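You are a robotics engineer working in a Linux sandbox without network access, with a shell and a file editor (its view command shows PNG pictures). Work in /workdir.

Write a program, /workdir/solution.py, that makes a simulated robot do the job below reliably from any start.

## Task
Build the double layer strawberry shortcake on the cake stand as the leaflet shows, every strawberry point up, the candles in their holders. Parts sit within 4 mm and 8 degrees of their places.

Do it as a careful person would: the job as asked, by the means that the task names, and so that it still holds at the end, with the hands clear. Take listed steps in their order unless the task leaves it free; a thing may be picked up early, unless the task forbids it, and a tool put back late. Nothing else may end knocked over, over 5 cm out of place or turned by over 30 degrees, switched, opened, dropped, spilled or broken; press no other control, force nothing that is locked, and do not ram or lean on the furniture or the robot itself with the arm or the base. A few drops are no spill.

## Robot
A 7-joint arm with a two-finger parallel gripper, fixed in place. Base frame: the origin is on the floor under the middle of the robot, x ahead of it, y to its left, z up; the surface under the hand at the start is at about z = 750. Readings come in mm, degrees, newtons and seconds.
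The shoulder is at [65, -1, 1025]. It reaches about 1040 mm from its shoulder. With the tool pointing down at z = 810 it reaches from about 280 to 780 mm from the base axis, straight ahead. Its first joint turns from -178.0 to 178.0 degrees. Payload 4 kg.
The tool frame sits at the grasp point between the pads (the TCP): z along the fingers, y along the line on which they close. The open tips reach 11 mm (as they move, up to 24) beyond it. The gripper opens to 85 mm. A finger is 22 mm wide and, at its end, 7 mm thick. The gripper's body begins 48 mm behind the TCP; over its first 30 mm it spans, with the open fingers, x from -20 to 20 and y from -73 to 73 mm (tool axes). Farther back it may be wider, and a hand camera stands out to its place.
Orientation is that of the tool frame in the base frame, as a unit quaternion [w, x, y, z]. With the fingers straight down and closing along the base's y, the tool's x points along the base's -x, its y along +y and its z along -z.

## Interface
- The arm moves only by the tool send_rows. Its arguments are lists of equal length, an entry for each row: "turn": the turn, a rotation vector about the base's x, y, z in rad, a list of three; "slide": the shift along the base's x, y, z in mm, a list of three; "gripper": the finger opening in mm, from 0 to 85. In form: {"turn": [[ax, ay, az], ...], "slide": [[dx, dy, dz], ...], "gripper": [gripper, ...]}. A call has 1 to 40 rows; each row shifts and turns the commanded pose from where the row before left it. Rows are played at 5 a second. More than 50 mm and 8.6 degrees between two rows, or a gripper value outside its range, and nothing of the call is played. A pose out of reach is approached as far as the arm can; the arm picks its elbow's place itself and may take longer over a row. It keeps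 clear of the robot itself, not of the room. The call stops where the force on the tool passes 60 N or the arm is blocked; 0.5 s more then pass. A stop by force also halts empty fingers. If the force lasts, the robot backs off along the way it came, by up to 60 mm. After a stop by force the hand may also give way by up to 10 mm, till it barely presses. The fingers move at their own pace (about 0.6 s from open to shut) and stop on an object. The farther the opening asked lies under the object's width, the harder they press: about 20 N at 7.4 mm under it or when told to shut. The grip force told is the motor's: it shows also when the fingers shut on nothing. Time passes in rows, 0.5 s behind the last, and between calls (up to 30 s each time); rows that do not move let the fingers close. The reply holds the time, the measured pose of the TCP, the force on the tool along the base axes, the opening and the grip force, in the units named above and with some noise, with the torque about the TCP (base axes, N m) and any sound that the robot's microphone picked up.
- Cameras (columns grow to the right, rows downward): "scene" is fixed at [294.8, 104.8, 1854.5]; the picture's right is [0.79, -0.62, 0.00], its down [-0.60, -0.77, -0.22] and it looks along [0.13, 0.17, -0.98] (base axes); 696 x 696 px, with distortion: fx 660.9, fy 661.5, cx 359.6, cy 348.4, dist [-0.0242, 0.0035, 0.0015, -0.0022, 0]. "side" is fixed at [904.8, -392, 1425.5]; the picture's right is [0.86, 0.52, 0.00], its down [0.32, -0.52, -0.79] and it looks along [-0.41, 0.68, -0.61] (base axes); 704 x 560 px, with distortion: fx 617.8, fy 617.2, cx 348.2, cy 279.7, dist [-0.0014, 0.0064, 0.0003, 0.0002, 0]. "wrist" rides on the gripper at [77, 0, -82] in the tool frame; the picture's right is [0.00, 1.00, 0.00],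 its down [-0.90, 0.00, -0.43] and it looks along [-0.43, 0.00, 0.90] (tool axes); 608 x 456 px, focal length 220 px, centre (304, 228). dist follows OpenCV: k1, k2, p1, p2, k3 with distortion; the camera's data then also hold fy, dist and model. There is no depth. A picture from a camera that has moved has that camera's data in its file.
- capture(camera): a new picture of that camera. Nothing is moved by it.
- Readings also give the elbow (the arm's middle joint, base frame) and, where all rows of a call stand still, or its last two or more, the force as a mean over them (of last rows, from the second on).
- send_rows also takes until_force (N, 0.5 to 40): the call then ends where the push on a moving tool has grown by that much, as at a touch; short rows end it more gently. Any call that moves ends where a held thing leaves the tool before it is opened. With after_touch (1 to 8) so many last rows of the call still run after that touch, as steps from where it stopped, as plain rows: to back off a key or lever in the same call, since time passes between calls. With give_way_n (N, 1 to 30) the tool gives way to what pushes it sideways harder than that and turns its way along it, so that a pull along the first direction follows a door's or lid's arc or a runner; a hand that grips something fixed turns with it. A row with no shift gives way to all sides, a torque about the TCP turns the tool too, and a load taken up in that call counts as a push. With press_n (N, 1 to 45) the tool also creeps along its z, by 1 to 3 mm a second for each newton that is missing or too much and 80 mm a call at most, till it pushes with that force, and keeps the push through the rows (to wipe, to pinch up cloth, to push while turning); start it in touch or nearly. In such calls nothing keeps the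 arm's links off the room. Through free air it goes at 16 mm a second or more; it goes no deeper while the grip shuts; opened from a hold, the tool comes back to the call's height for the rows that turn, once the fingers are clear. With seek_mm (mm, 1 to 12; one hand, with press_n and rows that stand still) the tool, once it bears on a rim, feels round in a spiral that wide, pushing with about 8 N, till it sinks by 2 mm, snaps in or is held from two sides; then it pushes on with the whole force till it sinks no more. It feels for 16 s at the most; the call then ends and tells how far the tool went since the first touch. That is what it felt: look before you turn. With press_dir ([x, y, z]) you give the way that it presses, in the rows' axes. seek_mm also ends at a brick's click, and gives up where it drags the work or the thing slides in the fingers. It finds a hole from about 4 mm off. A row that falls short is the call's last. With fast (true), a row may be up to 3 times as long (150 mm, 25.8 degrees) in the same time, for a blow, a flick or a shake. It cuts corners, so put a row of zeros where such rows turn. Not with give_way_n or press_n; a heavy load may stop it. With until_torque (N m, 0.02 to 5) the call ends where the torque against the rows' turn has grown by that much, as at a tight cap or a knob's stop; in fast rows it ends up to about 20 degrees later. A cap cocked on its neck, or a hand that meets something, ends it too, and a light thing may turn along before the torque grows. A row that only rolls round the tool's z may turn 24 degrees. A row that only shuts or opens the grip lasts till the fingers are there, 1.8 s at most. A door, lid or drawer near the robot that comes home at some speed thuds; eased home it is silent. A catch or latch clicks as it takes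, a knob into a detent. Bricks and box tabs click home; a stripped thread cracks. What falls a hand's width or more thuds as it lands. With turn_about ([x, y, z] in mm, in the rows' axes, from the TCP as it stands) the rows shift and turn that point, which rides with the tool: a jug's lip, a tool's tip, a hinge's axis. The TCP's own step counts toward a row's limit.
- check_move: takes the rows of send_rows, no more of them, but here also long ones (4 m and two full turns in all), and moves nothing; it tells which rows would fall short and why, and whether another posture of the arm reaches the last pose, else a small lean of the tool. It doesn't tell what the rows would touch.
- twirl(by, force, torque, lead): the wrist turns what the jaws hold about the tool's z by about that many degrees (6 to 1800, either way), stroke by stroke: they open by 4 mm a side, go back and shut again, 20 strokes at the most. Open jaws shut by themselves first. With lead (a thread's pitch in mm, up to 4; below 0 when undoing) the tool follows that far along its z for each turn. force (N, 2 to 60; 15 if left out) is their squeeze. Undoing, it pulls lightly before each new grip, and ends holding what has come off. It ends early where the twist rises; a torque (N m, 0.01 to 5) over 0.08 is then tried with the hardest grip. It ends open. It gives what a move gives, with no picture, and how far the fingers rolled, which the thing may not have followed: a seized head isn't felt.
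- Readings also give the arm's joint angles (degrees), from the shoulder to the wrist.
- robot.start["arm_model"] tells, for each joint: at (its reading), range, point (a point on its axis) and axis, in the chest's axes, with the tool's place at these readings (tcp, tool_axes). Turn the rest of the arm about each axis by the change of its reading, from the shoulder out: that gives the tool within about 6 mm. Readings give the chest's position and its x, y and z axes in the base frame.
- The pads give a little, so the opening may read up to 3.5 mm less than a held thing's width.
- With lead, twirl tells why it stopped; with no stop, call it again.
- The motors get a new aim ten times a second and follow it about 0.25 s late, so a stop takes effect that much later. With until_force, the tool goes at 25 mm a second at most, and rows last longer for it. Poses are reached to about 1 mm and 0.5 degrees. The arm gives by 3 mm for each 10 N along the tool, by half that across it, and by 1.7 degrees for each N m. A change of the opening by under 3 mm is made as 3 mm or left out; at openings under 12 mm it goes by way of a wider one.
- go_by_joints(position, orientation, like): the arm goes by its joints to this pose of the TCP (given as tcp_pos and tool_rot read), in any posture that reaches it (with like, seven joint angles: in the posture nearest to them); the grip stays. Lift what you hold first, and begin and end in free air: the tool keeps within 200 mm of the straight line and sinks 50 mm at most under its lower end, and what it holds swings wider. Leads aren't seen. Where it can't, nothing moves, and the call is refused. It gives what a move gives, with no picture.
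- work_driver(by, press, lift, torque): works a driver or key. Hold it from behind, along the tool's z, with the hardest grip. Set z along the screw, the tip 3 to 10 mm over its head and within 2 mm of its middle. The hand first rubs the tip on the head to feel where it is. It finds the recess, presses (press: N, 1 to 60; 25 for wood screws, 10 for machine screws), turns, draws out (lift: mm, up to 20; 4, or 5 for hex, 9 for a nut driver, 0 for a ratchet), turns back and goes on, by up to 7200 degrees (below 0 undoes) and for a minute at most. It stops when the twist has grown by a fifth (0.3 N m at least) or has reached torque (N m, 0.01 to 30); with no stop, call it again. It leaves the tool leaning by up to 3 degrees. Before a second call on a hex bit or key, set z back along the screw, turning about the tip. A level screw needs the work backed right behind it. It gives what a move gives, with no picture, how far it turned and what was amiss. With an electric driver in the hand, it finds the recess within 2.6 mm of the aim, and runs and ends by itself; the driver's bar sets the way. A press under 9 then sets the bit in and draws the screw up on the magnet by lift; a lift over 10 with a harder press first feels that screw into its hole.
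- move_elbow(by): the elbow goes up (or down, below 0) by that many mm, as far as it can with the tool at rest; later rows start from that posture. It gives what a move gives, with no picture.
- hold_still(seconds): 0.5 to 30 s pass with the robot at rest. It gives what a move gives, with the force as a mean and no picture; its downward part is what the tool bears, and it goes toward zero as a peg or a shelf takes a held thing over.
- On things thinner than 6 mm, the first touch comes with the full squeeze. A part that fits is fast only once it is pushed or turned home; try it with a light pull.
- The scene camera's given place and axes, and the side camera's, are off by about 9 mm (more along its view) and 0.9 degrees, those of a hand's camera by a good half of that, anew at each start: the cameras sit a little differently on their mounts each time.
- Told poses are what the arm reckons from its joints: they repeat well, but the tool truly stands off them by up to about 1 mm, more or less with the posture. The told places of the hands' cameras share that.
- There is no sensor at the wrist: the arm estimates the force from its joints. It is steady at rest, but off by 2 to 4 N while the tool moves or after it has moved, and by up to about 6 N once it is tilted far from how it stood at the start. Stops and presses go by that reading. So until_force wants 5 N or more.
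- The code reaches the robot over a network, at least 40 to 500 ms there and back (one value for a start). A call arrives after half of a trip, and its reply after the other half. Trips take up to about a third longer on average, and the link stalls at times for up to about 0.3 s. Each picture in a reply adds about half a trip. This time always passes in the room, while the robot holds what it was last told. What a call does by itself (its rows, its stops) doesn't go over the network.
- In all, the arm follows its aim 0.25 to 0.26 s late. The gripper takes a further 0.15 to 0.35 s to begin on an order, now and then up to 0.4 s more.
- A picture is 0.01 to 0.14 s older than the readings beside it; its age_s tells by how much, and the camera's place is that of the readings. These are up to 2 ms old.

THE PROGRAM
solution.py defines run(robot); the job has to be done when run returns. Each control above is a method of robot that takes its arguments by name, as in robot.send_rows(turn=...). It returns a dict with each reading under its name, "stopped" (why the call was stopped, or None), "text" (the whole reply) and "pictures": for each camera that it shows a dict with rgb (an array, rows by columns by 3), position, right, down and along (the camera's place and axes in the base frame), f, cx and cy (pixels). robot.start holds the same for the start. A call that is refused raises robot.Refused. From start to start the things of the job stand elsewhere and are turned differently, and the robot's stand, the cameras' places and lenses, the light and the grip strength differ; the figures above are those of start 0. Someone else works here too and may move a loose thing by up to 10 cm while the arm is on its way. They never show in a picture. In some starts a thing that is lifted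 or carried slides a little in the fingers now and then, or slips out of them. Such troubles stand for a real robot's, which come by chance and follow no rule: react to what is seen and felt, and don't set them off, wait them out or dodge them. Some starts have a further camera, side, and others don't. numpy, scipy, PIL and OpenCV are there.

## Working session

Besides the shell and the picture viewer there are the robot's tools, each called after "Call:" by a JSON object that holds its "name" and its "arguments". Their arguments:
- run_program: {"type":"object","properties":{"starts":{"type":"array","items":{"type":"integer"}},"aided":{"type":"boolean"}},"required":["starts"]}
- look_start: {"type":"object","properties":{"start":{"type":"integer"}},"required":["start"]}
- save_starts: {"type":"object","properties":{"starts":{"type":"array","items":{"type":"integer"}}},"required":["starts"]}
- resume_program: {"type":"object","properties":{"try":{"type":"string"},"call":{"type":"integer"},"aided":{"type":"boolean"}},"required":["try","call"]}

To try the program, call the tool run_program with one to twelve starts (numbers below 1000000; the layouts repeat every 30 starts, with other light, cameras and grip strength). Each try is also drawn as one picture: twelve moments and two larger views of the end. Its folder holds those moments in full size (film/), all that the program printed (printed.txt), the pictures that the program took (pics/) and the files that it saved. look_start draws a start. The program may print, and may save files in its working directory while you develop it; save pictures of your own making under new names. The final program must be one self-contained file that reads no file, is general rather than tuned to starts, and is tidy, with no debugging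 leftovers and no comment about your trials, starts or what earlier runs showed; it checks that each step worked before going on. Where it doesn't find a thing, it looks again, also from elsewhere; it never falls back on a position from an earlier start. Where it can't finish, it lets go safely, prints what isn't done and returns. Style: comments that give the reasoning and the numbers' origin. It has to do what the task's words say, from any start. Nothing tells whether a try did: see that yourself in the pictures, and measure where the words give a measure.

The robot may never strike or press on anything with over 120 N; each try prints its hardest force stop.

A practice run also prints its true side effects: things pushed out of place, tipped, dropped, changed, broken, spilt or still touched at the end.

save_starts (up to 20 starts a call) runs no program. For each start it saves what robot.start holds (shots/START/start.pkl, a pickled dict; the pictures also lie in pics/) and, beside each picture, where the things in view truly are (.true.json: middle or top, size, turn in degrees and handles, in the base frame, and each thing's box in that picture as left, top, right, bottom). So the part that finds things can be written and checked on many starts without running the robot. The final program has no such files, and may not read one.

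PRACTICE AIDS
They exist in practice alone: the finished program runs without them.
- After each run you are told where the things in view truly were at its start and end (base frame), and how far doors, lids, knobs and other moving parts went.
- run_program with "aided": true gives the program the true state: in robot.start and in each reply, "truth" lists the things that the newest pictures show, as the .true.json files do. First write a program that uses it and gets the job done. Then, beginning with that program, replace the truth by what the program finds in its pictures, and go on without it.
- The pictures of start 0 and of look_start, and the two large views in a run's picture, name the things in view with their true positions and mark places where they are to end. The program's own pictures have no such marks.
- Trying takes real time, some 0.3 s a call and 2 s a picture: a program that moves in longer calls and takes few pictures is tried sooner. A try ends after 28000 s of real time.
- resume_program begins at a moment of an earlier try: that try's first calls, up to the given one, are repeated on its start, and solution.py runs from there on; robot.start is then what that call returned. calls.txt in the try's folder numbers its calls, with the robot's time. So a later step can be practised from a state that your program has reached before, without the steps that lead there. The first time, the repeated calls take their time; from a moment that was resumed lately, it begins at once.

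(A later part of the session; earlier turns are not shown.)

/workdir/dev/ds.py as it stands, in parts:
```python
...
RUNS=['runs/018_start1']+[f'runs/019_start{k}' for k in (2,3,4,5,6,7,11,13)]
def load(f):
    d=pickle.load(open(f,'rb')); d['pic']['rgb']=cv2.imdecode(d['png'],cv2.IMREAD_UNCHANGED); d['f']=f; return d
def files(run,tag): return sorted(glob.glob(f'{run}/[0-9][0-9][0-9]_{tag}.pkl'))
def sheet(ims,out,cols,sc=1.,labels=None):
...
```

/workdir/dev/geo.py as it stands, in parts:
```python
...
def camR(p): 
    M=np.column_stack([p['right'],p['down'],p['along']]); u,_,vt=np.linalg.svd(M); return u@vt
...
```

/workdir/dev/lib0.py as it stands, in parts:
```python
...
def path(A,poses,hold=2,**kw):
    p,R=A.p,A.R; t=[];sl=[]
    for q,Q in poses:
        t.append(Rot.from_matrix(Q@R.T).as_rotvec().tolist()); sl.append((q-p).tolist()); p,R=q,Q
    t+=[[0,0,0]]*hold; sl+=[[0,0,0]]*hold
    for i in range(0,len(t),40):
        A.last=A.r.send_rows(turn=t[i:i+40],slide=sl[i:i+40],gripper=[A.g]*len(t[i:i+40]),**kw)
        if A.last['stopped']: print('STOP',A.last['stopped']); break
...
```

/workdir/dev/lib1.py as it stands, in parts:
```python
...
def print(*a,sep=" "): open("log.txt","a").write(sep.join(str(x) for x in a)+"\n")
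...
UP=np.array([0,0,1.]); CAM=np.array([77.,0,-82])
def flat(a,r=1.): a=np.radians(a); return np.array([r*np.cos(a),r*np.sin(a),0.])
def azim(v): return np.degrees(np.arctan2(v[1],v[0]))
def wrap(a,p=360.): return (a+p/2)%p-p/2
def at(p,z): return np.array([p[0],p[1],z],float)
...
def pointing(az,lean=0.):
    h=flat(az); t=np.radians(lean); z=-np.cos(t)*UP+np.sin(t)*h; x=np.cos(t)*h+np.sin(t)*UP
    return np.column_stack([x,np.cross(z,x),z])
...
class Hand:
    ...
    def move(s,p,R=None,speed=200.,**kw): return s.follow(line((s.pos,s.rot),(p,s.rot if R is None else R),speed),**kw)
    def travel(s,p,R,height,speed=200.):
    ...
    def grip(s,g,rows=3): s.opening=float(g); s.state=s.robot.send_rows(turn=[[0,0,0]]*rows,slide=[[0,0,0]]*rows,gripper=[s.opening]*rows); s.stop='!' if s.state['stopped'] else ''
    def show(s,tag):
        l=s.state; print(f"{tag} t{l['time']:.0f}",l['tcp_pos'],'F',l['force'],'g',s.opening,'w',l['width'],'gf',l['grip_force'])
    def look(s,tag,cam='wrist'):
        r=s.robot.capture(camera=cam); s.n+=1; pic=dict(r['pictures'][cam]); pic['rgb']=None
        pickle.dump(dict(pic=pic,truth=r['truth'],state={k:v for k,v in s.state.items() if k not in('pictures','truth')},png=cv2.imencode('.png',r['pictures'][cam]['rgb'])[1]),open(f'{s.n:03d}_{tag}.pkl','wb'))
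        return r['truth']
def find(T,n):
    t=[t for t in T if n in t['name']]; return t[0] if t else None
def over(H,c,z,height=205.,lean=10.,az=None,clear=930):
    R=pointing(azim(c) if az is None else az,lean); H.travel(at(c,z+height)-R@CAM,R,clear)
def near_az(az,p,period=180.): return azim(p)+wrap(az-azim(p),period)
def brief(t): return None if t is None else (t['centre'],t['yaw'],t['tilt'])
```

```bash
cd /workdir; cat dev/lib1.py; cat dev/ds.py; cat dev/geo.py; cat dev/ba0.py; cat dev/t27.py
```

```text
import numpy as np, cv2, pickle
def print(*a,sep=" "): open("log.txt","a").write(sep.join(str(x) for x in a)+"\n")
from scipy.spatial.transform import Rotation
UP=np.array([0,0,1.]); CAM=np.array([77.,0,-82])
def flat(a,r=1.): a=np.radians(a); return np.array([r*np.cos(a),r*np.sin(a),0.])
def azim(v): return np.degrees(np.arctan2(v[1],v[0]))
def wrap(a,p=360.): return (a+p/2)%p-p/2
def at(p,z): return np.array([p[0],p[1],z],float)
def spin(axis,deg): return Rotation.from_rotvec(np.radians(deg)*np.asarray(axis,float)).as_matrix()
def pointing(az,lean=0.):
    h=flat(az); t=np.radians(lean); z=-np.cos(t)*UP+np.sin(t)*h; x=np.cos(t)*h+np.sin(t)*UP
    return np.column_stack([x,np.cross(z,x),z])
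def tip_reach(w): return 24-57.15*(1-np.sqrt(1-((w/2-6)/57.15)**2))
def ease(n): return (1-np.cos(np.linspace(0,np.pi,n+1)[1:]))/2
def line(a,b,speed=200.,turn=38.):
    (p,R),(q,Q)=a,b; rv=Rotation.from_matrix(Q@R.T).as_rotvec()
    n=int(np.ceil(max(np.linalg.norm(q-p)/speed,np.degrees(np.linalg.norm(rv))/turn)*5*np.pi/2)); n=max(n,1)
    return [(p+(q-p)*s,Rotation.from_rotvec(rv*s).as_matrix()@R) for s in ease(n)]
def rolled(p,R,pivot,az,deg):
    Q=spin(flat(az-90),deg); return pivot+Q@(p-pivot),Q@R
class Hand:
    def __init__(s,robot): s.robot=robot; s.state=robot.start; s.opening=85.; s.n=0
    @property
    def pos(s): return np.array(s.state['tcp_pos'],float)
    @property
    def rot(s): w,x,y,z=s.state['tool_rot']; return Rotation.from_quat([x,y,z,w]).as_matrix()
    def follow(s,poses,rest=1,**kw):
        poses=list(poses) or [s.aim]; poses+=[poses[-1]]*rest; s.aim=poses[-1]; k=0
        while poses and k<6:
            P=[(s.pos,s.rot)]+poses[:40]
            turn=[Rotation.from_matrix(b[1]@a[1].T).as_rotvec().tolist() for a,b in zip(P,P[1:])]
            slide=[(b[0]-a[0]).tolist() for a,b in zip(P,P[1:])]
            s.state=s.robot.send_rows(turn=turn,slide=slide,gripper=[s.opening]*len(turn),**kw); done=len(turn)
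            if s.state['stopped']:
                k+=1; print('  STOP',s.state['stopped'][:45],s.state['width'],s.state['grip_force'])
                if 'left the tool' not in s.state['stopped']: return False
                done=int(np.argmin([np.linalg.norm(p-s.pos)+100*np.linalg.norm(R-s.rot) for p,R in poses[:40]]))+1
            poses=poses[done:]
        if np.linalg.norm(s.pos-s.aim[0])>4: print('  SHORT',s.pos,s.aim[0],s.state['joint angles'])
        return True
    def wait(s,t): s.state=s.robot.hold_still(seconds=t)
    @property
    def wf(s): return f"{s.state['width']}/{s.state['grip_force']}"
    def move(s,p,R=None,speed=200.,**kw): return s.follow(line((s.pos,s.rot),(p,s.rot if R is None else R),speed),**kw)
    def travel(s,p,R,height,speed=200.):
        h=max(height,0); way=[(s.pos,s.rot)]
        if s.pos[2]<h-2: way.append((at(s.pos,h),s.rot))
        a0,a1=azim(np.cross(UP,s.rot[:,1])*-1),azim(np.cross(UP,R[:,1])*-1)
        r0,r1=wrap(a0-azim(s.pos)),wrap(a1-azim(p)); top=at(p,max(h,p[2]))
        if abs(r1-r0)>140:
            mid=(way[-1][0]+top)/2; way.append((mid,pointing(azim(mid)+(r0+r1)/2)))
        way.append((top,R))
        if p[2]<h-1: way.append((p,R))
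        return s.follow([x for a,b in zip(way,way[1:]) for x in line(a,b,speed)])
    def grip(s,g,rows=3): s.opening=float(g); s.state=s.robot.send_rows(turn=[[0,0,0]]*rows,slide=[[0,0,0]]*rows,gripper=[s.opening]*rows); s.stop='!' if s.state['stopped'] else ''
    def show(s,tag):
        l=s.state; print(f"{tag} t{l['time']:.0f}",l['tcp_pos'],'F',l['force'],'g',s.opening,'w',l['width'],'gf',l['grip_force'])
    def look(s,tag,cam='wrist'):
        r=s.robot.capture(camera=cam); s.n+=1; pic=dict(r['pictures'][cam]); pic['rgb']=None
        pickle.dump(dict(pic=pic,truth=r['truth'],state={k:v for k,v in s.state.items() if k not in('pictures','truth')},png=cv2.imencode('.png',r['pictures'][cam]['rgb'])[1]),open(f'{s.n:03d}_{tag}.pkl','wb'))
        return r['truth']
def find(T,n):
    t=[t for t in T if n in t['name']]; return t[0] if t else None
def over(H,c,z,height=205.,lean=10.,az=None,clear=930):
    R=pointing(azim(c) if az is None else az,lean); H.travel(at(c,z+height)-R@CAM,R,clear)
def near_az(az,p,period=180.): return azim(p)+wrap(az-azim(p),period)
def brief(t): return None if t is None else (t['centre'],t['yaw'],t['tilt'])
import pickle,glob,cv2,numpy as np
from PIL import Image, ImageDraw
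RUNS=['runs/018_start1']+[f'runs/019_start{k}' for k in (2,3,4,5,6,7,11,13)]
def load(f):
    d=pickle.load(open(f,'rb')); d['pic']['rgb']=cv2.imdecode(d['png'],cv2.IMREAD_UNCHANGED); d['f']=f; return d
def files(run,tag): return sorted(glob.glob(f'{run}/[0-9][0-9][0-9]_{tag}.pkl'))
def sheet(ims,out,cols,sc=1.,labels=None):
    ims=[Image.fromarray(np.ascontiguousarray(i)).convert('RGB') for i in ims]
    ims=[i.resize((int(i.width*sc),int(i.height*sc)),Image.LANCZOS) for i in ims]
    if labels:
        for i,l in zip(ims,labels): ImageDraw.Draw(i).text((3,3),l,fill=(255,255,0))
    w=max(i.width for i in ims);h=max(i.height for i in ims)
    S=Image.new('RGB',(w*cols,h*((len(ims)+cols-1)//cols)))
    for k,i in enumerate(ims): S.paste(i,((k%cols)*w,(k//cols)*h))
    S.save(out)
if __name__=='__main__':
    import sys
    out,cols,sc,crop=sys.argv[1:5]; fs=sys.argv[5:]
    ims=[load(f)['pic']['rgb'] for f in fs]
    if crop!='-':
        x0,y0,x1,y1=map(int,crop.split(',')); ims=[i[y0:y1,x0:x1] for i in ims]
    sheet(ims,out,int(cols),float(sc),[f[5:-4] for f in fs])
import numpy as np, cv2, pickle
from scipy.spatial.transform import Rotation as Rot
def camR(p): 
    M=np.column_stack([p['right'],p['down'],p['along']]); u,_,vt=np.linalg.svd(M); return u@vt
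def K(p): return np.array([[p['f'],0,p['cx']],[0,p.get('fy',p['f']),p['cy']],[0,0,1.]])
def ray(p,uv):
    n=cv2.undistortPoints(np.array(uv,float).reshape(-1,1,2),K(p),np.array(p.get('dist',np.zeros(5)),float)).reshape(-1,2)
    d=np.c_[n,np.ones(len(n))]@camR(p).T
    return d/np.linalg.norm(d,axis=1,keepdims=True)
def tri(os,ds):
    A=np.zeros((3,3));b=np.zeros(3)
    for o,d in zip(os,ds):
        M=np.eye(3)-np.outer(d,d);A+=M;b+=M@o
    return np.linalg.solve(A,b)
class Kin:
    def __init__(s,m):
        s.at=np.radians(m['at']); s.pt=np.array(m['point'])+[0,0,1024.7]; s.ax=np.array(m['axis']); s.ax/=np.linalg.norm(s.ax,axis=1,keepdims=True)
        s.tcp=np.array(m['tcp'])+[0,0,1024.7]; s.R=np.array(m['tool_axes']).T
    def fk(s,q):
        R=np.eye(3);t=np.zeros(3);pts=[]
        for i in range(7):
            pts.append(R@s.pt[i]+t)
            Q=Rot.from_rotvec(s.ax[i]*(np.radians(q[i])-s.at[i])).as_matrix()
            t=R@(s.pt[i]-Q@s.pt[i])+t;R=R@Q
        return R@s.tcp+t,R@s.R,np.array(pts)
import sys; sys.path.insert(0,'dev')
from geo import *
import json
from scipy.optimize import least_squares
from scipy import ndimage as ndi
def blobs(rgb):
    f=cv2.GaussianBlur(rgb.astype(np.float32),(0,0),0.6)
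    R,G,B=f[...,0],f[...,1],f[...,2]
    m=(G<0.36*R)&(B<0.42*R)&(R>40)
    m=ndi.binary_fill_holes(ndi.binary_closing(m,iterations=1)); m=ndi.binary_opening(m,iterations=2)
    lab,n=ndi.label(m); out=[]
    s=G-0.42*R
    for i in range(1,n+1):
        ys,xs=np.nonzero(lab==i)
        if len(xs)<120 or xs.min()<4 or ys.min()<4 or xs.max()>603 or ys.max()>451: continue
        c=np.array([xs.mean(),ys.mean()]); hull=cv2.convexHull(np.c_[xs,ys].astype(np.int32))
        M=np.zeros(m.shape,np.uint8); cv2.fillConvexPoly(M,hull,1)
        a=np.arange(32)*2*np.pi/32; d=np.c_[np.cos(a),np.sin(a)]; r=np.arange(0,60,.25)
        P=c+d[:,None]*r[None,:,None]
        r0=(ndi.map_coordinates(M.astype(float),[P[...,1],P[...,0]],order=1)>.5).sum(1)*.25
        t=np.arange(-3,3.01,.25); P=c+d[:,None]*(r0[:,None]+t)[...,None]
        v=ndi.map_coordinates(s,[P[...,1],P[...,0]],order=1)
        g=np.clip(np.diff(v,axis=1),0,None)**2; tt=(g*(t[1:]-.125)).sum(1)/(g.sum(1)+1e-9)
        out.append((c,c+d*(r0+tt)[:,None]))
    return out
def cam(p,x):
    R=camR(p); return p['position']+R@x[3:6], R@Rot.from_rotvec(x[:3]).as_matrix()
def dirs(p,uv,x,off=(0.5,0.5),fs=1):
    o,R=cam(p,x); d=np.c_[(uv[:,0]+off[0]-p['cx'])/p['f']/fs,(uv[:,1]+off[1]-p['cy'])/p['f']/fs,np.ones(len(uv))]@R.T
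    return o,d/np.linalg.norm(d,axis=1,keepdims=True)
def solid_res(o,d,c,z,r):
    t=(c[2]+z[None]-o[2])/d[:,2:3]; p=o[:2]+d[:,None,:2]*t[...,None]-c[:2]
    D=np.linalg.norm(p,axis=2); f=D-r; k=f.argmin(1); i=np.arange(len(d))
    n=p[i,k]/D[i,k][:,None]; sl=(n*d[:,:2]).sum(1)/d[:,2]
    return f[i,k]/np.sqrt(1+sl**2)/t[i,k]*220
if __name__=='__main__':
    T=[np.array(t['centre']) for t in json.load(open('shots/0/pics/000_scene.true.json'))['things'] if 'straw' in t['name']]
    T=np.array(T); obs=[]; pics=[]
    for f in [f'runs/003_start0/cal{i}.pkl' for i in range(7)]+[f'runs/002_start0/{n}.pkl' for n in ['b_top','b_side','c_top','s_top','t_top','t_top2','t_side']]:
        p=pickle.load(open(f,'rb'))['pictures']['wrist']; pics.append(p)
        for c,e in blobs(p['rgb']):
            o,d=dirs(p,c[None],np.zeros(6)); q=o+d[0]*(775-o[2])/d[0,2]; D=np.linalg.norm(T-q,axis=1)
            if D.min()<20: obs.append((p,D.argmin(),e,f))
    print(len(obs))
    from scipy.interpolate import PchipInterpolator as I
    zk=np.array([0,2,5,9,13,17,21,25,28,30.]); zz=np.linspace(0,30,61)
    def res(x,free=False):
        r=I(zk,x[6:16])(zz); out=[]
        for p,k,e,f in obs:
            o,d=dirs(p,e,x[:6],x[16:18],x[18]); out.append(solid_res(o,d,np.r_[T[k,:2]+x[20+2*k:22+2*k],762+x[19]],zz,r))
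        return np.concatenate(out+[x[20:]*3,[x[19]*10,(x[16]-.5)*300,(x[17]-.5)*300,(x[18]-1)*1e5],np.diff(x[6:16],2)*.3])
    x0=np.r_[np.zeros(6),10,12,13.5,14,13.5,12,10,7,4,1,.5,.5,1,0,np.zeros(26)]
    s=least_squares(res,x0,loss='soft_l1',f_scale=.4,x_scale='jac'); x=s.x
    np.set_printoptions(precision=2,suppress=True,linewidth=150)
    print(np.degrees(x[:3]),x[3:6],'prof',x[6:16],'off',x[16:18],'f',x[18]*220.1,'z',x[19]); print(x[20:]); r=res(x)[:32*len(obs)].reshape(-1,32); print(np.median(abs(r)))
    for f in dict.fromkeys(o[3] for o in obs): print(f,np.array([np.sqrt((r[i]**2).mean()) for i,o in enumerate(obs) if o[3]==f]))
    np.save('dev/he0.npy',x[:19])
def gf(H,n=3):
    v=[]
    for k in range(n): H.wait(.5); v.append(H.state['grip_force'])
    return round(float(np.mean(v)),1)
def squeeze(H,size,kg,first,want):
    g=size-first/3.6-first/kg; H.grip(g+3.2,1); H.grip(g,1); o=[f'{g:.1f}',H.wf]; H.wait(2); F=gf(H); o+=[F,H.state['width']]
    for k in range(4):
        if F>=want: break
        t=H.state['time']
        H.state=H.robot.send_rows(turn=[[0,0,0]]*2,slide=[[0,0,.02],[0,0,-.02]],gripper=[g+3.3,g-1.05]); g-=1.05; H.opening=g
        o+=['|',f'{g:.1f}',f"dt{H.state['time']-t:.1f}",H.wf+('!' if H.state['stopped'] else '')]; H.wait(.5); o+=[H.wf]; H.wait(1.5); F=gf(H); o+=[F,H.state['width']]
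    print(*o)
def run(robot):
    H=Hand(robot); T=robot.start['truth']; S=np.array(find(T,'stand')['centre']); board=762.
    R=pointing(azim(S),5); p=at(S,1000)-R@CAM-flat(azim(S),60)
    q=Rotation.from_matrix(R).as_quat(); H.state=robot.go_by_joints(position=p.tolist(),orientation=[q[3],*q[:3]],like=[azim(S),20,0,90,0,70,0])
    H.grip(0,4); print('shut',H.wf); kg=H.state['grip_force']/8; t=find(T,'top'); U=np.array(t['centre'])
    def view(tag):
        H.opening=60.; R=pointing(t['yaw']+30,14); h=at(U+flat(t['yaw']+30,5),890); H.travel(h,R,0); H.move(h,R); H.wait(5); return find(H.look(tag),'top')
    view('d0')
    for i,F in enumerate((6.,6.,7.)):
        az=t['yaw']+90; R=pointing(az,10); H.opening=26.
        p=at(U+flat(az,27+1.5),board+68+11*np.sin(np.radians(10)))-R[:,2]*24
        H.move(p+22*UP,R); H.move(p,R,speed=50); H.move(p,R); squeeze(H,14.4,kg,3.,F)
        def rel(tag):
            t=find(H.look(tag),'top'); H.show(f"{tag} {brief(t)} {np.round((t['centre']-H.pos)@H.rot,0)}"); return t
        piv=at(U-flat(az,62),board+28); path=[(lambda a,b:(a+UP*(min(1,4*s)+10*max(0,3*s-2)**2),b))(*rolled(p,R,piv,az,48*s)) for s in ease(30)]
        H.follow(path); t=rel('rolled')
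        if t['tilt']>30:
            H.wait(10); rel('waited')
            H.follow(path[::-1]+[(p+UP,R)]); t=rel('back'); H.grip(26,1); H.move(p+22*UP,R)
        else: H.grip(26,1); H.move(p+28*UP,R)
        U=np.array(t['centre']); t=view(f'd{i+1}'); U=np.array(t['centre']); print(brief(t))
```

```bash
cd /workdir; ls runs | tail -40; ls runs/019_start2 | head -150 | tr '\n' ' '; cat runs/019_start2/log.txt | head -80
```

```text
012_start0
013_start0
014_start0
015_start0
016_start0
017_start0
018_start1
019_start11
019_start13
019_start2
019_start3
019_start4
019_start5
019_start6
019_start7
020_start11
020_start13
020_start5
021_start11
021_start13
022_start13
023_start13
024_start11
024_start13
024_start7
025_start13
025_start5
026_start13
027_start11
027_start13
028_start11
029_start11
030_start11
031_start11
032_start11
032_start4
032_start7
033_start11
033_start7
034_start11
001_survey.pkl 002_cal.pkl 003_cal.pkl 004_cal.pkl 005_cal.pkl 006_cal.pkl 007_cal.pkl 008_stand.pkl 009_bottom.pkl 010_peak.pkl 011_nose.pkl 012_dragged.pkl 013_bottom_on.pkl 014_berry.pkl 015_held.pkl 016_low_pre.pkl 017_low_post.pkl 018_berry.pkl 019_held.pkl 020_low_pre.pkl 021_low_post.pkl 022_berry.pkl 023_held.pkl 024_low_pre.pkl 025_low_post.pkl 026_berry.pkl 027_held.pkl 028_low_pre.pkl 029_low_post.pkl 030_berry.pkl 031_held.pkl 032_low_pre.pkl 033_low_post.pkl 034_berry.pkl 035_held.pkl 036_low_pre.pkl 037_low_post.pkl 038_berry.pkl 039_held.pkl 040_low_pre.pkl 041_low_post.pkl 042_berry.pkl 043_held.pkl 044_low_pre.pkl 045_low_post.pkl 046_top.pkl 047_top_near.pkl 048_top_pinched.pkl 049_rolled.pkl 050_lifted.pkl 051_carried.pkl 052_landed.pkl 053_top_on.pkl 054_berry.pkl 055_held.pkl 056_high_pre.pkl 057_high_post.pkl 058_berry.pkl 059_held.pkl 060_high_pre.pkl 061_high_post.pkl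 062_berry.pkl 063_held.pkl 064_high_pre.pkl 065_high_post.pkl 066_berry.pkl 067_held.pkl 068_high_pre.pkl 069_high_post.pkl 070_berry.pkl 071_held.pkl 072_high_pre.pkl 073_high_post.pkl 074_berry.pkl 075_held.pkl 076_high_pre.pkl 077_high_post.pkl 078_candle.pkl 079_candle_pinched.pkl 080_candle_held.pkl 081_candle_over.pkl 082_candle_in.pkl 083_candle_left.pkl 084_candle.pkl 085_candle_pinched.pkl 086_candle_held.pkl 087_candle_over.pkl 088_candle_in.pkl 089_candle_left.pkl 090_candle.pkl 091_candle_pinched.pkl 092_candle_held.pkl 093_candle_over.pkl 094_candle_in.pkl 095_candle_left.pkl 096_end.pkl calls.txt film film.png log.txt pics printed.txt solution.py over t8 [426.4, 304.7, 1041.3] F [0.4, -1.3, -0.4] g 85.0 w 85.1 gf 0.1
bottom ([346.0, 597.0, 825.0], -34.0, 0) ([532.0, 380.0, 777.0], -44.0, 0)
pinched t59 [389.6, 530.1, 854.3] F [-1.6, -1.7, 0.9] g 19.0 w 20.7 gf 9.4
nose up t61 [390.9, 531.1, 862.0] F [-0.6, 1.5, -2.4] g 19.0 w 20.7 gf 6.4
([347.0, 597.0, 829.0], -34.0, 3)
dragged t68 [563.8, 306.0, 863.0] F [-0.5, 1.1, -3.5] g 19.0 w 20.7 gf 6.7
([531.0, 378.0, 828.0], -43.0, 4)
down t71 [564.1, 306.4, 852.0] F [1.6, 0.0, -1.6] g 19.0 w 20.7 gf 6.8
bottom ([531.0, 380.0, 821.0], -43.0, 0) ([532.0, 380.0, 777.0], -44.0, 0)
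berry (26.8, 4.4) inhand [-0. -0. 16.] F 3.7 5.0 err [-0.6 -0.2  1. ] 0
berry (26.8, 5.0) inhand [ 0.  0. 17.] F 1.7 5.3 err [0.  0.3 1. ] 0
berry (26.8, 5.9) inhand [ 0. -0. 16.] F 0.2 5.7 err [ 0.2 -0.6  1. ] 0
berry (26.4, 3.7) inhand [ 1.  0. 18.] F 3.0 4.0 err [0.7 0.  1. ] 0
berry (26.4, 5.6) inhand [ 0. -0. 17.] F 1.0 5.6 err [0.6 0.2 1. ] 0
berry (26.8, 4.9) inhand [ 1. -1. 17.] F 2.5 5.4 err [-0.   0.7  1. ] 0
  STOP stopped in row 4: the held thing left the tool; the commanded pose is now the measured one
berry (25.6, 2.0) inhand [-1. -0. 17.] F 0.1 1.6 err [-0.2  0.6  1. ] 0
berry (26.8, 6.1) inhand [-0. -0. 16.] F 0.9 6.4 err [ 0.3 -0.   1. ] 0
bottom ([531.0, 380.0, 821.0], -43.0, 0)
top ([753.0, 198.0, 816.0], -34.0, 0)
  STOP stopped in row 8: the held thing left the tool; the commanded pose is now the measured one
pinched t305 [763.7, 197.0, 853.1] F [0.5, -0.9, 3.9] g 47.5 w 49.2 gf 8.2
rolled ([736.0, 199.0, 840.0], -36.0, 25) [-18.   0.  33.] t309 [730.3, 199.8, 877.5] F [0.0, 1.1, -3.3] g 47.5 w 48.8 gf 7.3
lifted ([737.0, 199.0, 947.0], -37.0, 26) [-18.   0.  34.] t313 [730.3, 200.0, 984.9] F [1.3, 0.5, -4.1] g 47.5 w 48.8 gf 7.1
carried ([512.0, 384.0, 947.0], -46.0, 26) [-18.   0.  34.] t321 [505.8, 385.7, 984.5] F [-0.1, 1.1, -2.2] g 47.5 w 48.8 gf 7.3
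landed ([531.0, 380.0, 883.0], -43.0, 0) [-19.   1.  35.] t328 [541.7, 378.0, 920.7] F [-0.9, -1.7, 0.4] g 47.5 w 48.8 gf 7.6
top ([531.0, 380.0, 883.0], -43.0, 0)
berry (27.2, 4.8) inhand [-0.  0. 16.] F 0.9 4.8 err [-0.7  0.1  1. ] 0
berry (26.4, 3.8) inhand [-0.  0. 16.] F 0.0 4.2 err [ 0.1 -0.1  1. ] 0
berry (26.8, 4.3) inhand [-0.  0. 17.] F 2.5 3.8 err [-0.2 -0.2  2. ] 6
berry (26.0, 5.6) inhand [ 0. -0. 16.] F 1.6 5.3 err [-0.3 -0.1  1. ] 0
berry (26.8, 4.5) inhand [-1. -0. 17.] F 2.1 5.7 err [0.9 0.1 2. ] 7
BERRY NOT SEEN [677.55666539 -17.74270221 777.        ]
berry (26.0, 5.4) inhand [-23. -22.  91.] F 1.4 5.2 err [68.2 21.2  1. ] 0
top ([531.0, 380.0, 883.0], -43.0, 0)
candle t508 [368.2, 281.9, 857.1] F [0.4, -1.6, 0.9] g 4.0 w 8.0 gf 25.0
in t517 [549.8, 399.8, 951.5] F [0.0, 0.5, 0.1] g 4.0 w 8.0 gf 24.3
candle t534 [403.1, 246.7, 857.3] F [-1.5, 1.6, -1.6] g 4.0 w 8.0 gf 24.9
in t543 [505.0, 386.3, 952.3] F [-0.1, 0.6, 1.8] g 4.0 w 8.0 gf 25.6
candle t559 [439.6, 211.7, 858.1] F [0.8, -1.3, 0.2] g 4.0 w 8.0 gf 25.1
in t568 [539.3, 354.1, 951.7] F [1.3, 2.9, 1.8] g 4.0 w 8.0 gf 25.1
```

View /workdir/start0/pics/000_scene.png

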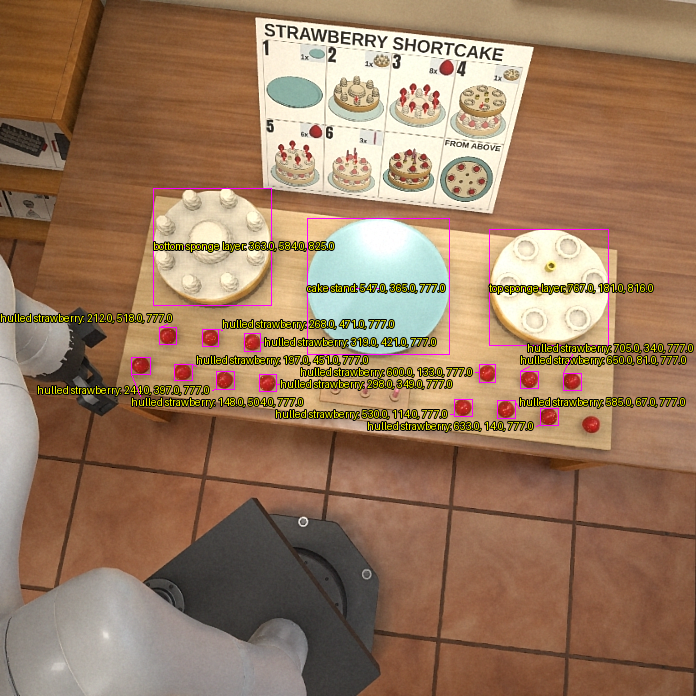

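```bash
cd /workdir; python dev/ds.py view/a.png 3 0.75 - $(for r in runs/018_start1 runs/019_start{2,3,4,5,6,7,11,13}; do ls $r/001_survey.pkl; done); python dev/ds.py view/b.png 3 0.75 - $(for r in runs/018_start1 runs/019_start{2,3,4,5,6,7,11,13}; do ls $r/*_bottom.pkl; done)
```

```text
(no output)
```

View /workdir/view/a.png

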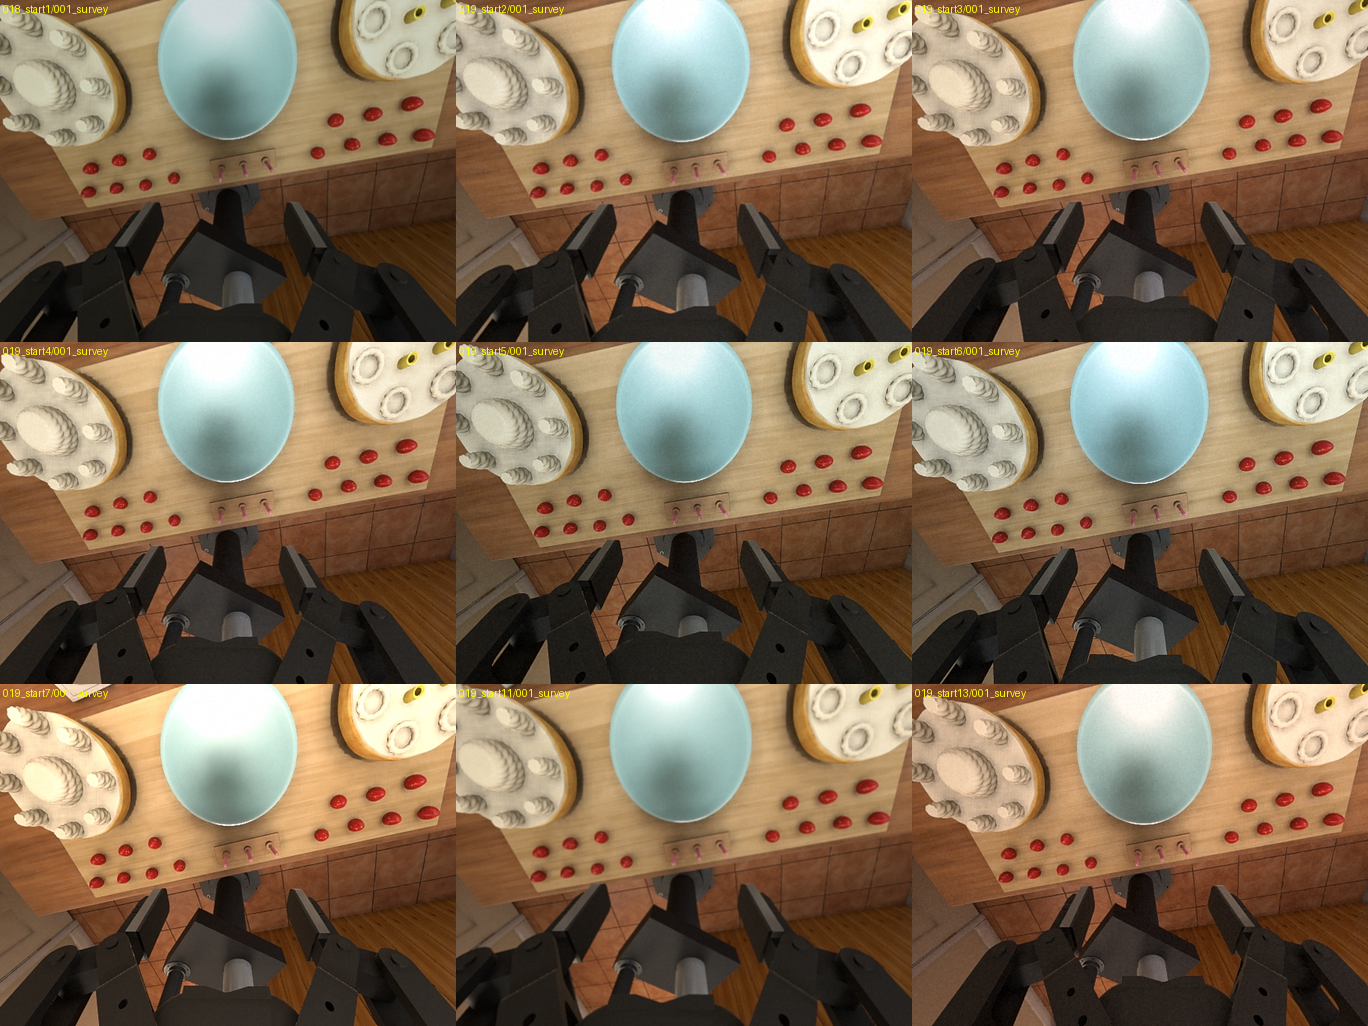

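View /workdir/view/b.png

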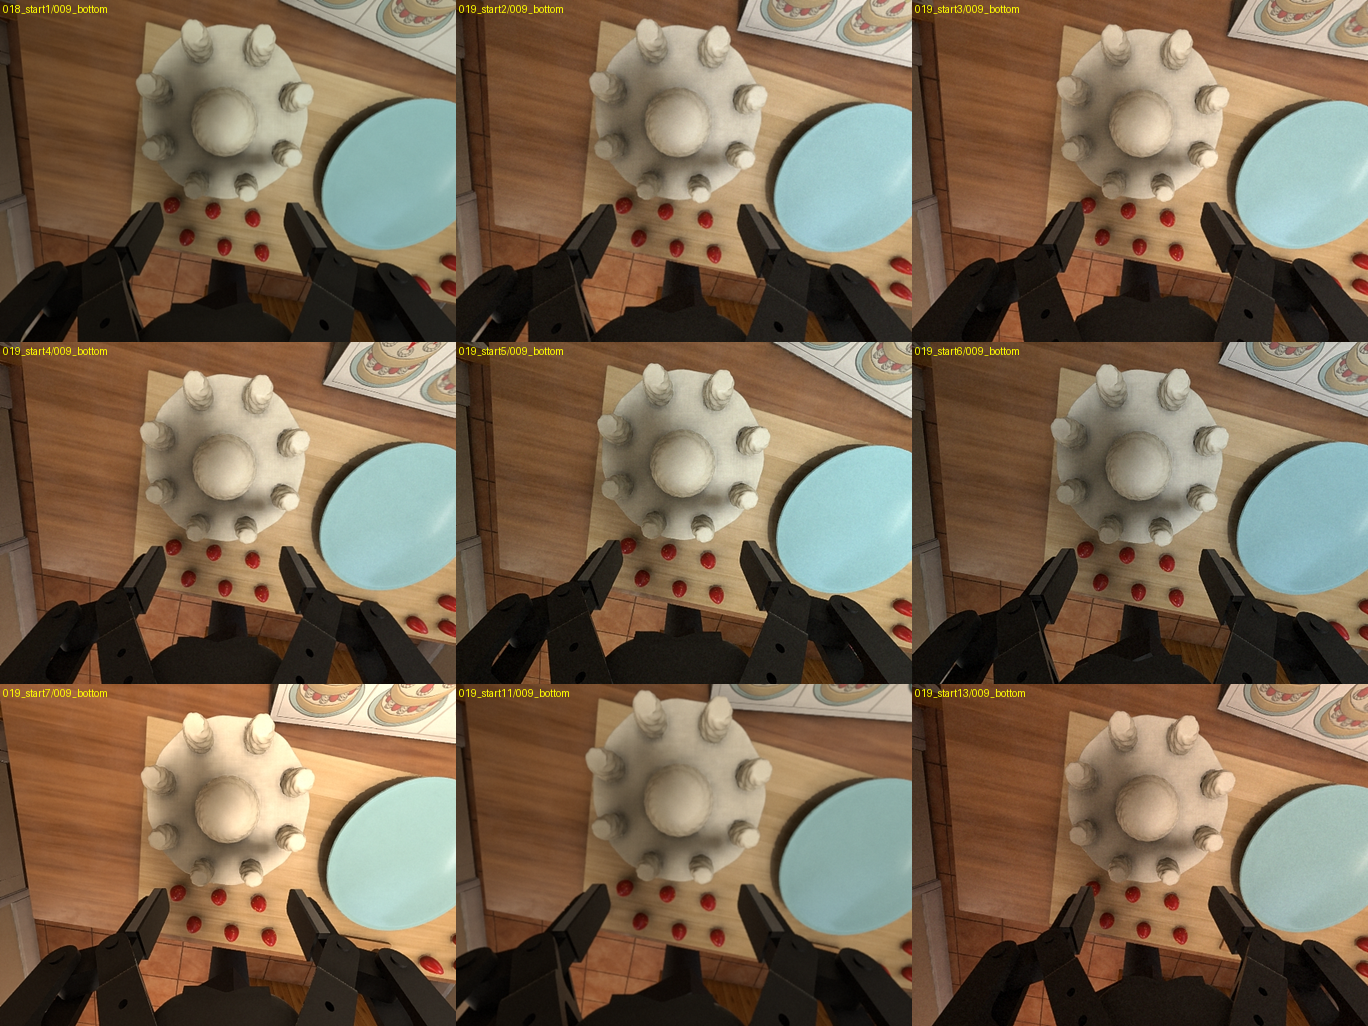

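```bash
cd /workdir; R="runs/019_start2 runs/019_start7 runs/019_start13"; python dev/ds.py view/a.png 3 0.75 - $(for t in bottom_on top top_on; do for r in $R; do ls $r/*_$t.pkl | tail -1; done; done); python dev/ds.py view/b.png 3 0.75 - $(for t in berry held low_pre high_post; do for r in $R; do ls $r/*_$t.pkl | sed -n 4p; done; done)
```

```text
(no output)
```

View /workdir/view/a.png

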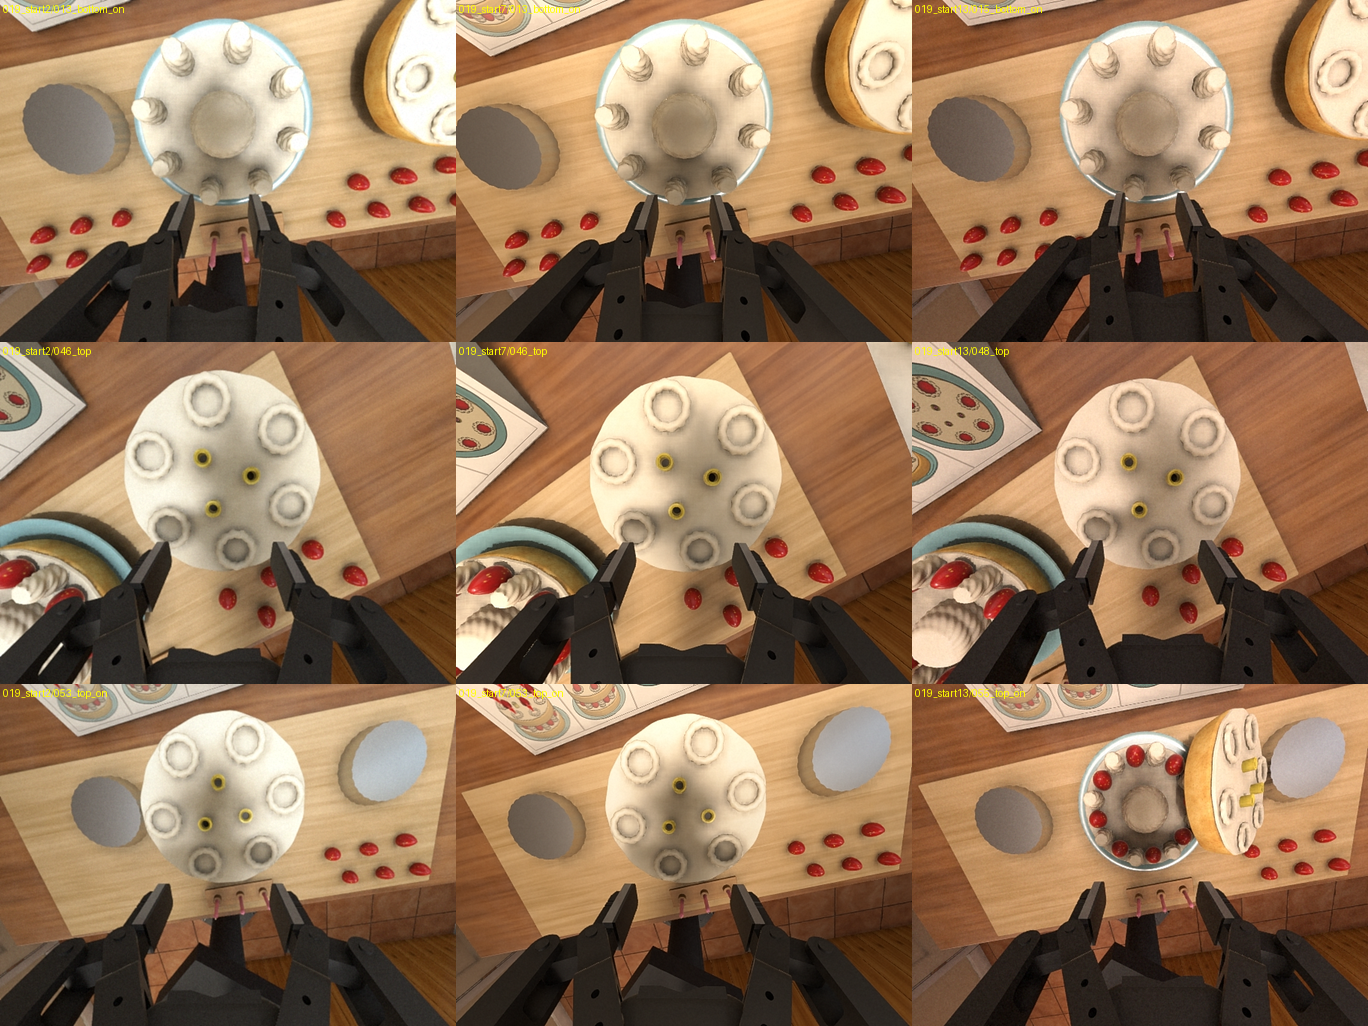

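View /workdir/view/b.png

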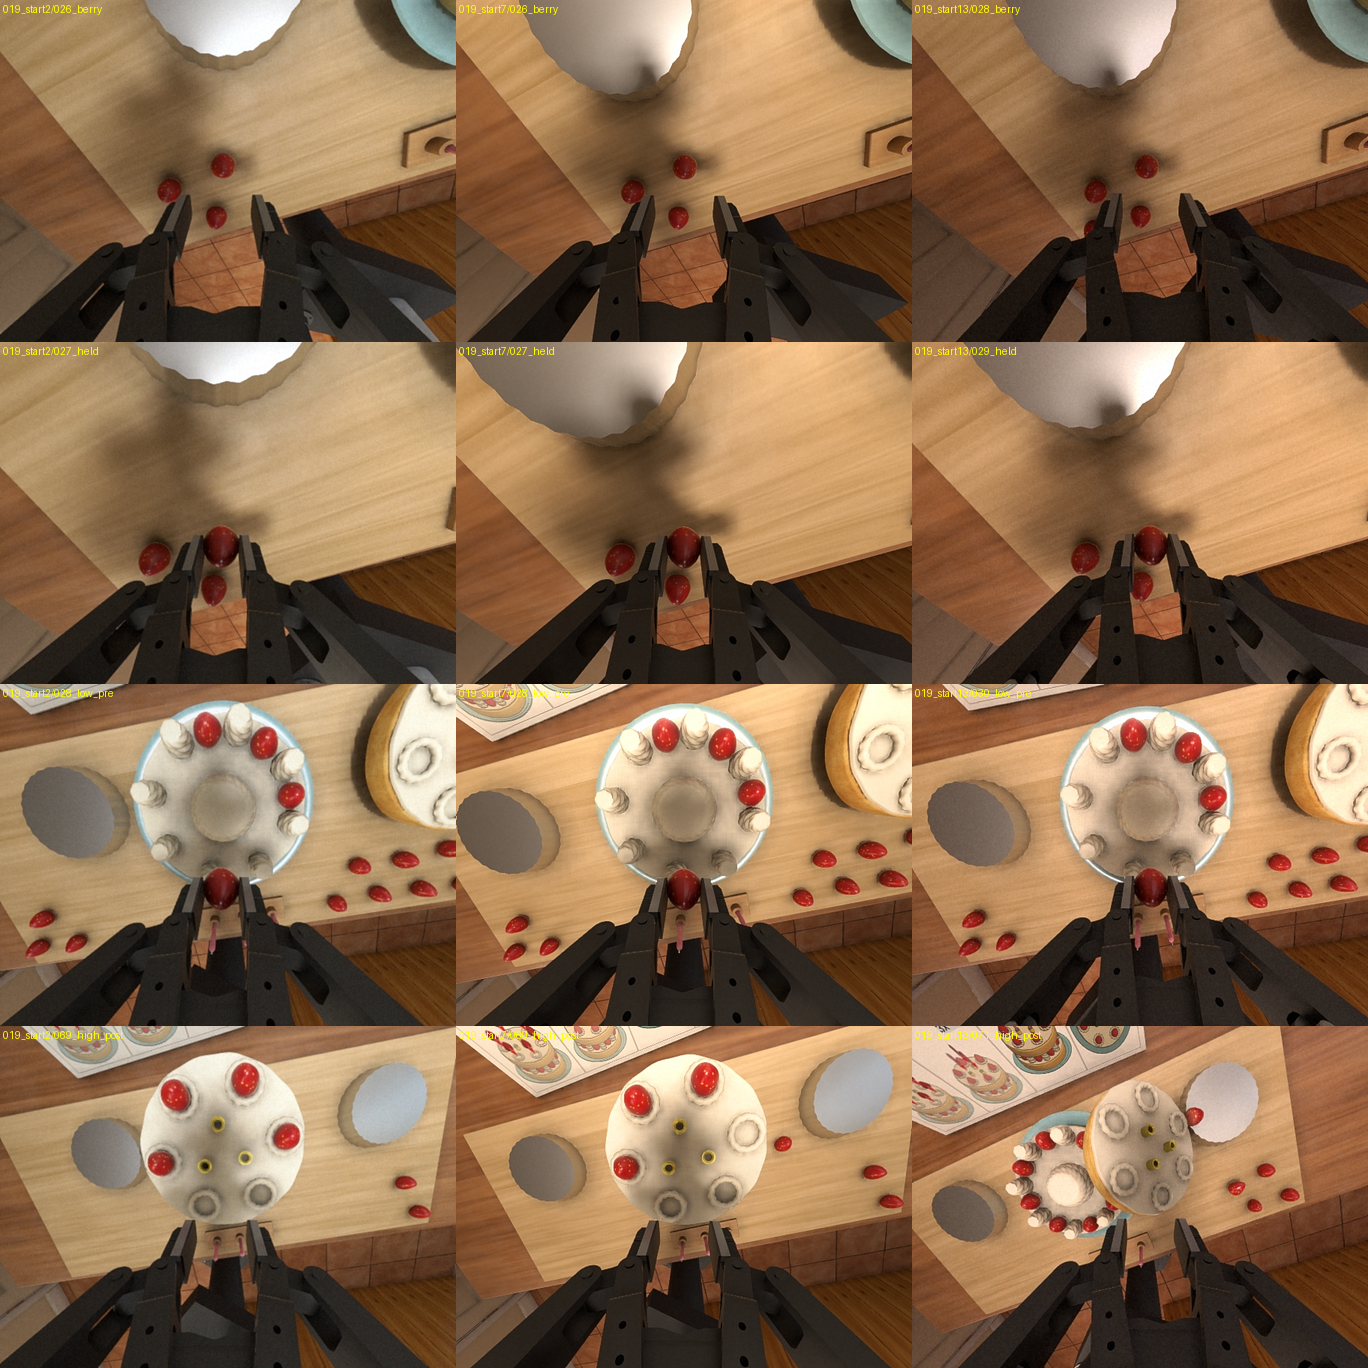

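```bash
cd /workdir; cat > dev/tin.py <<'E'
import sys; sys.path.insert(0,'dev')
from ds import *; from geo import *
ims=[];lab=[]
for run in RUNS:
    d0=load(files(run,'bottom')[0]); d=load(files(run,'bottom_on')[-1]); p=d['pic']
    B=np.array([t for t in d0['truth'] if 'bottom' in t['name']][0]['centre']); S=np.array([t for t in d0['truth'] if 'stand' in t['name']][0]['centre'])
    u=(S-B)[:2]; u=u/np.linalg.norm(u); v=np.array([-u[1],u[0]])
    g=np.arange(-110,200); h=np.arange(110,-110,-1); X,Y=np.meshgrid(g,h)
    P=np.dstack([B[0]+X*u[0]+Y*v[0],B[1]+X*u[1]+Y*v[1],np.full(X.shape,790.)])
    q=(P-p['position'])@camR(p); m=(q[...,:2]/q[...,2:]*p['f']+[p['cx']-.5,p['cy']-.5]).astype(np.float32)
    im=cv2.remap(p['rgb'],m[...,0],m[...,1],cv2.INTER_LINEAR); cv2.circle(im,(110,110),62,(0,255,0),1); ims.append(im); lab.append(run[5:])
sheet(ims,'view/a.png',3,1.3,lab)
E
python dev/tin.py; cat runs/019_start2/printed.txt | head -30; python - <<'E'
import json
t=json.load(open('/workdir/shots/2/pics/000_scene.true.json')); print([x['name'] for x in t['things']]); print({k:v for k,v in t.items() if k!='things'})
E
```

```text
['cake stand', 'bottom sponge layer', 'top sponge layer', 'hulled strawberry', 'hulled strawberry', 'hulled strawberry', 'hulled strawberry', 'hulled strawberry', 'hulled strawberry', 'hulled strawberry', 'hulled strawberry', 'hulled strawberry', 'hulled strawberry', 'hulled strawberry', 'hulled strawberry', 'hulled strawberry']
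{'time_s': 0.0}
```

View /workdir/view/a.png

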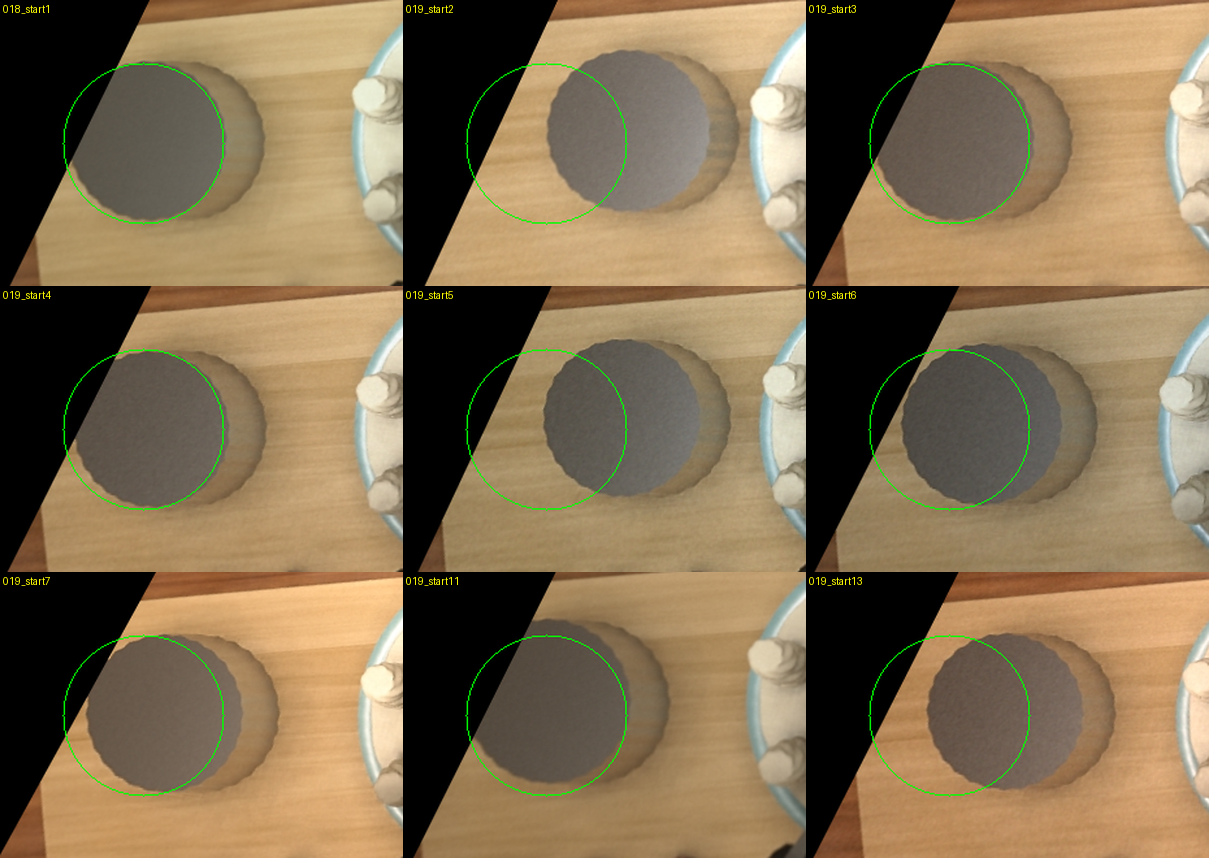

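```bash
cd /workdir; cat > dev/t35.py <<'E'
def run(robot):
    H=Hand(robot); T=robot.start['truth']; S=np.array(find(T,'stand')['centre']); board=762.; kit=find(T,'stand')['yaw']
    t=find(T,'bottom'); C=np.array(t['centre']); surf=828.; dyaw=wrap(kit-t['yaw'],45); d=at(S-C,0)
    R=pointing(azim(C),10); p=at(C,1033)-R@CAM
    q=Rotation.from_matrix(R).as_quat(); H.state=robot.go_by_joints(position=p.tolist(),orientation=[q[3],*q[:3]],like=[azim(C),20,0,90,0,70,0]); H.look('bottom')
    angs=t['yaw']+22.5+45*np.arange(8); a=angs[np.argmin(abs(wrap(angs-azim(d))))]
    p=at(C+flat(a,80),surf+2.5+23.8); az=near_az(a,p); R=pointing(az); print(a,az)
    H.opening=40.; H.travel(p+50*UP,R,915); H.move(p,speed=60)
    for g in (25,22,19): H.grip(g,8)
    q=at(S+flat(a+dyaw,80),board+62.5+2.5+23.8); Q=pointing(az+dyaw)
    H.move(p+9*UP,speed=20); H.look('s','scene')
    for s in np.arange(1,12)/14:
        H.move(at(p+(q-p)*s,p[2]+9-2*s),pointing(az+dyaw*s),speed=70); H.show(str(brief(find(H.look('s','scene'),'bottom'))))
    H.move(at(q,p[2]+7),Q,speed=70); H.move(q+UP,Q,speed=20); H.grip(40,5); over(H,S,board+62,clear=915); H.look('bottom_on')
E
cat dev/lib1.py dev/t35.py > solution.py
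```

```text
(no output)
```

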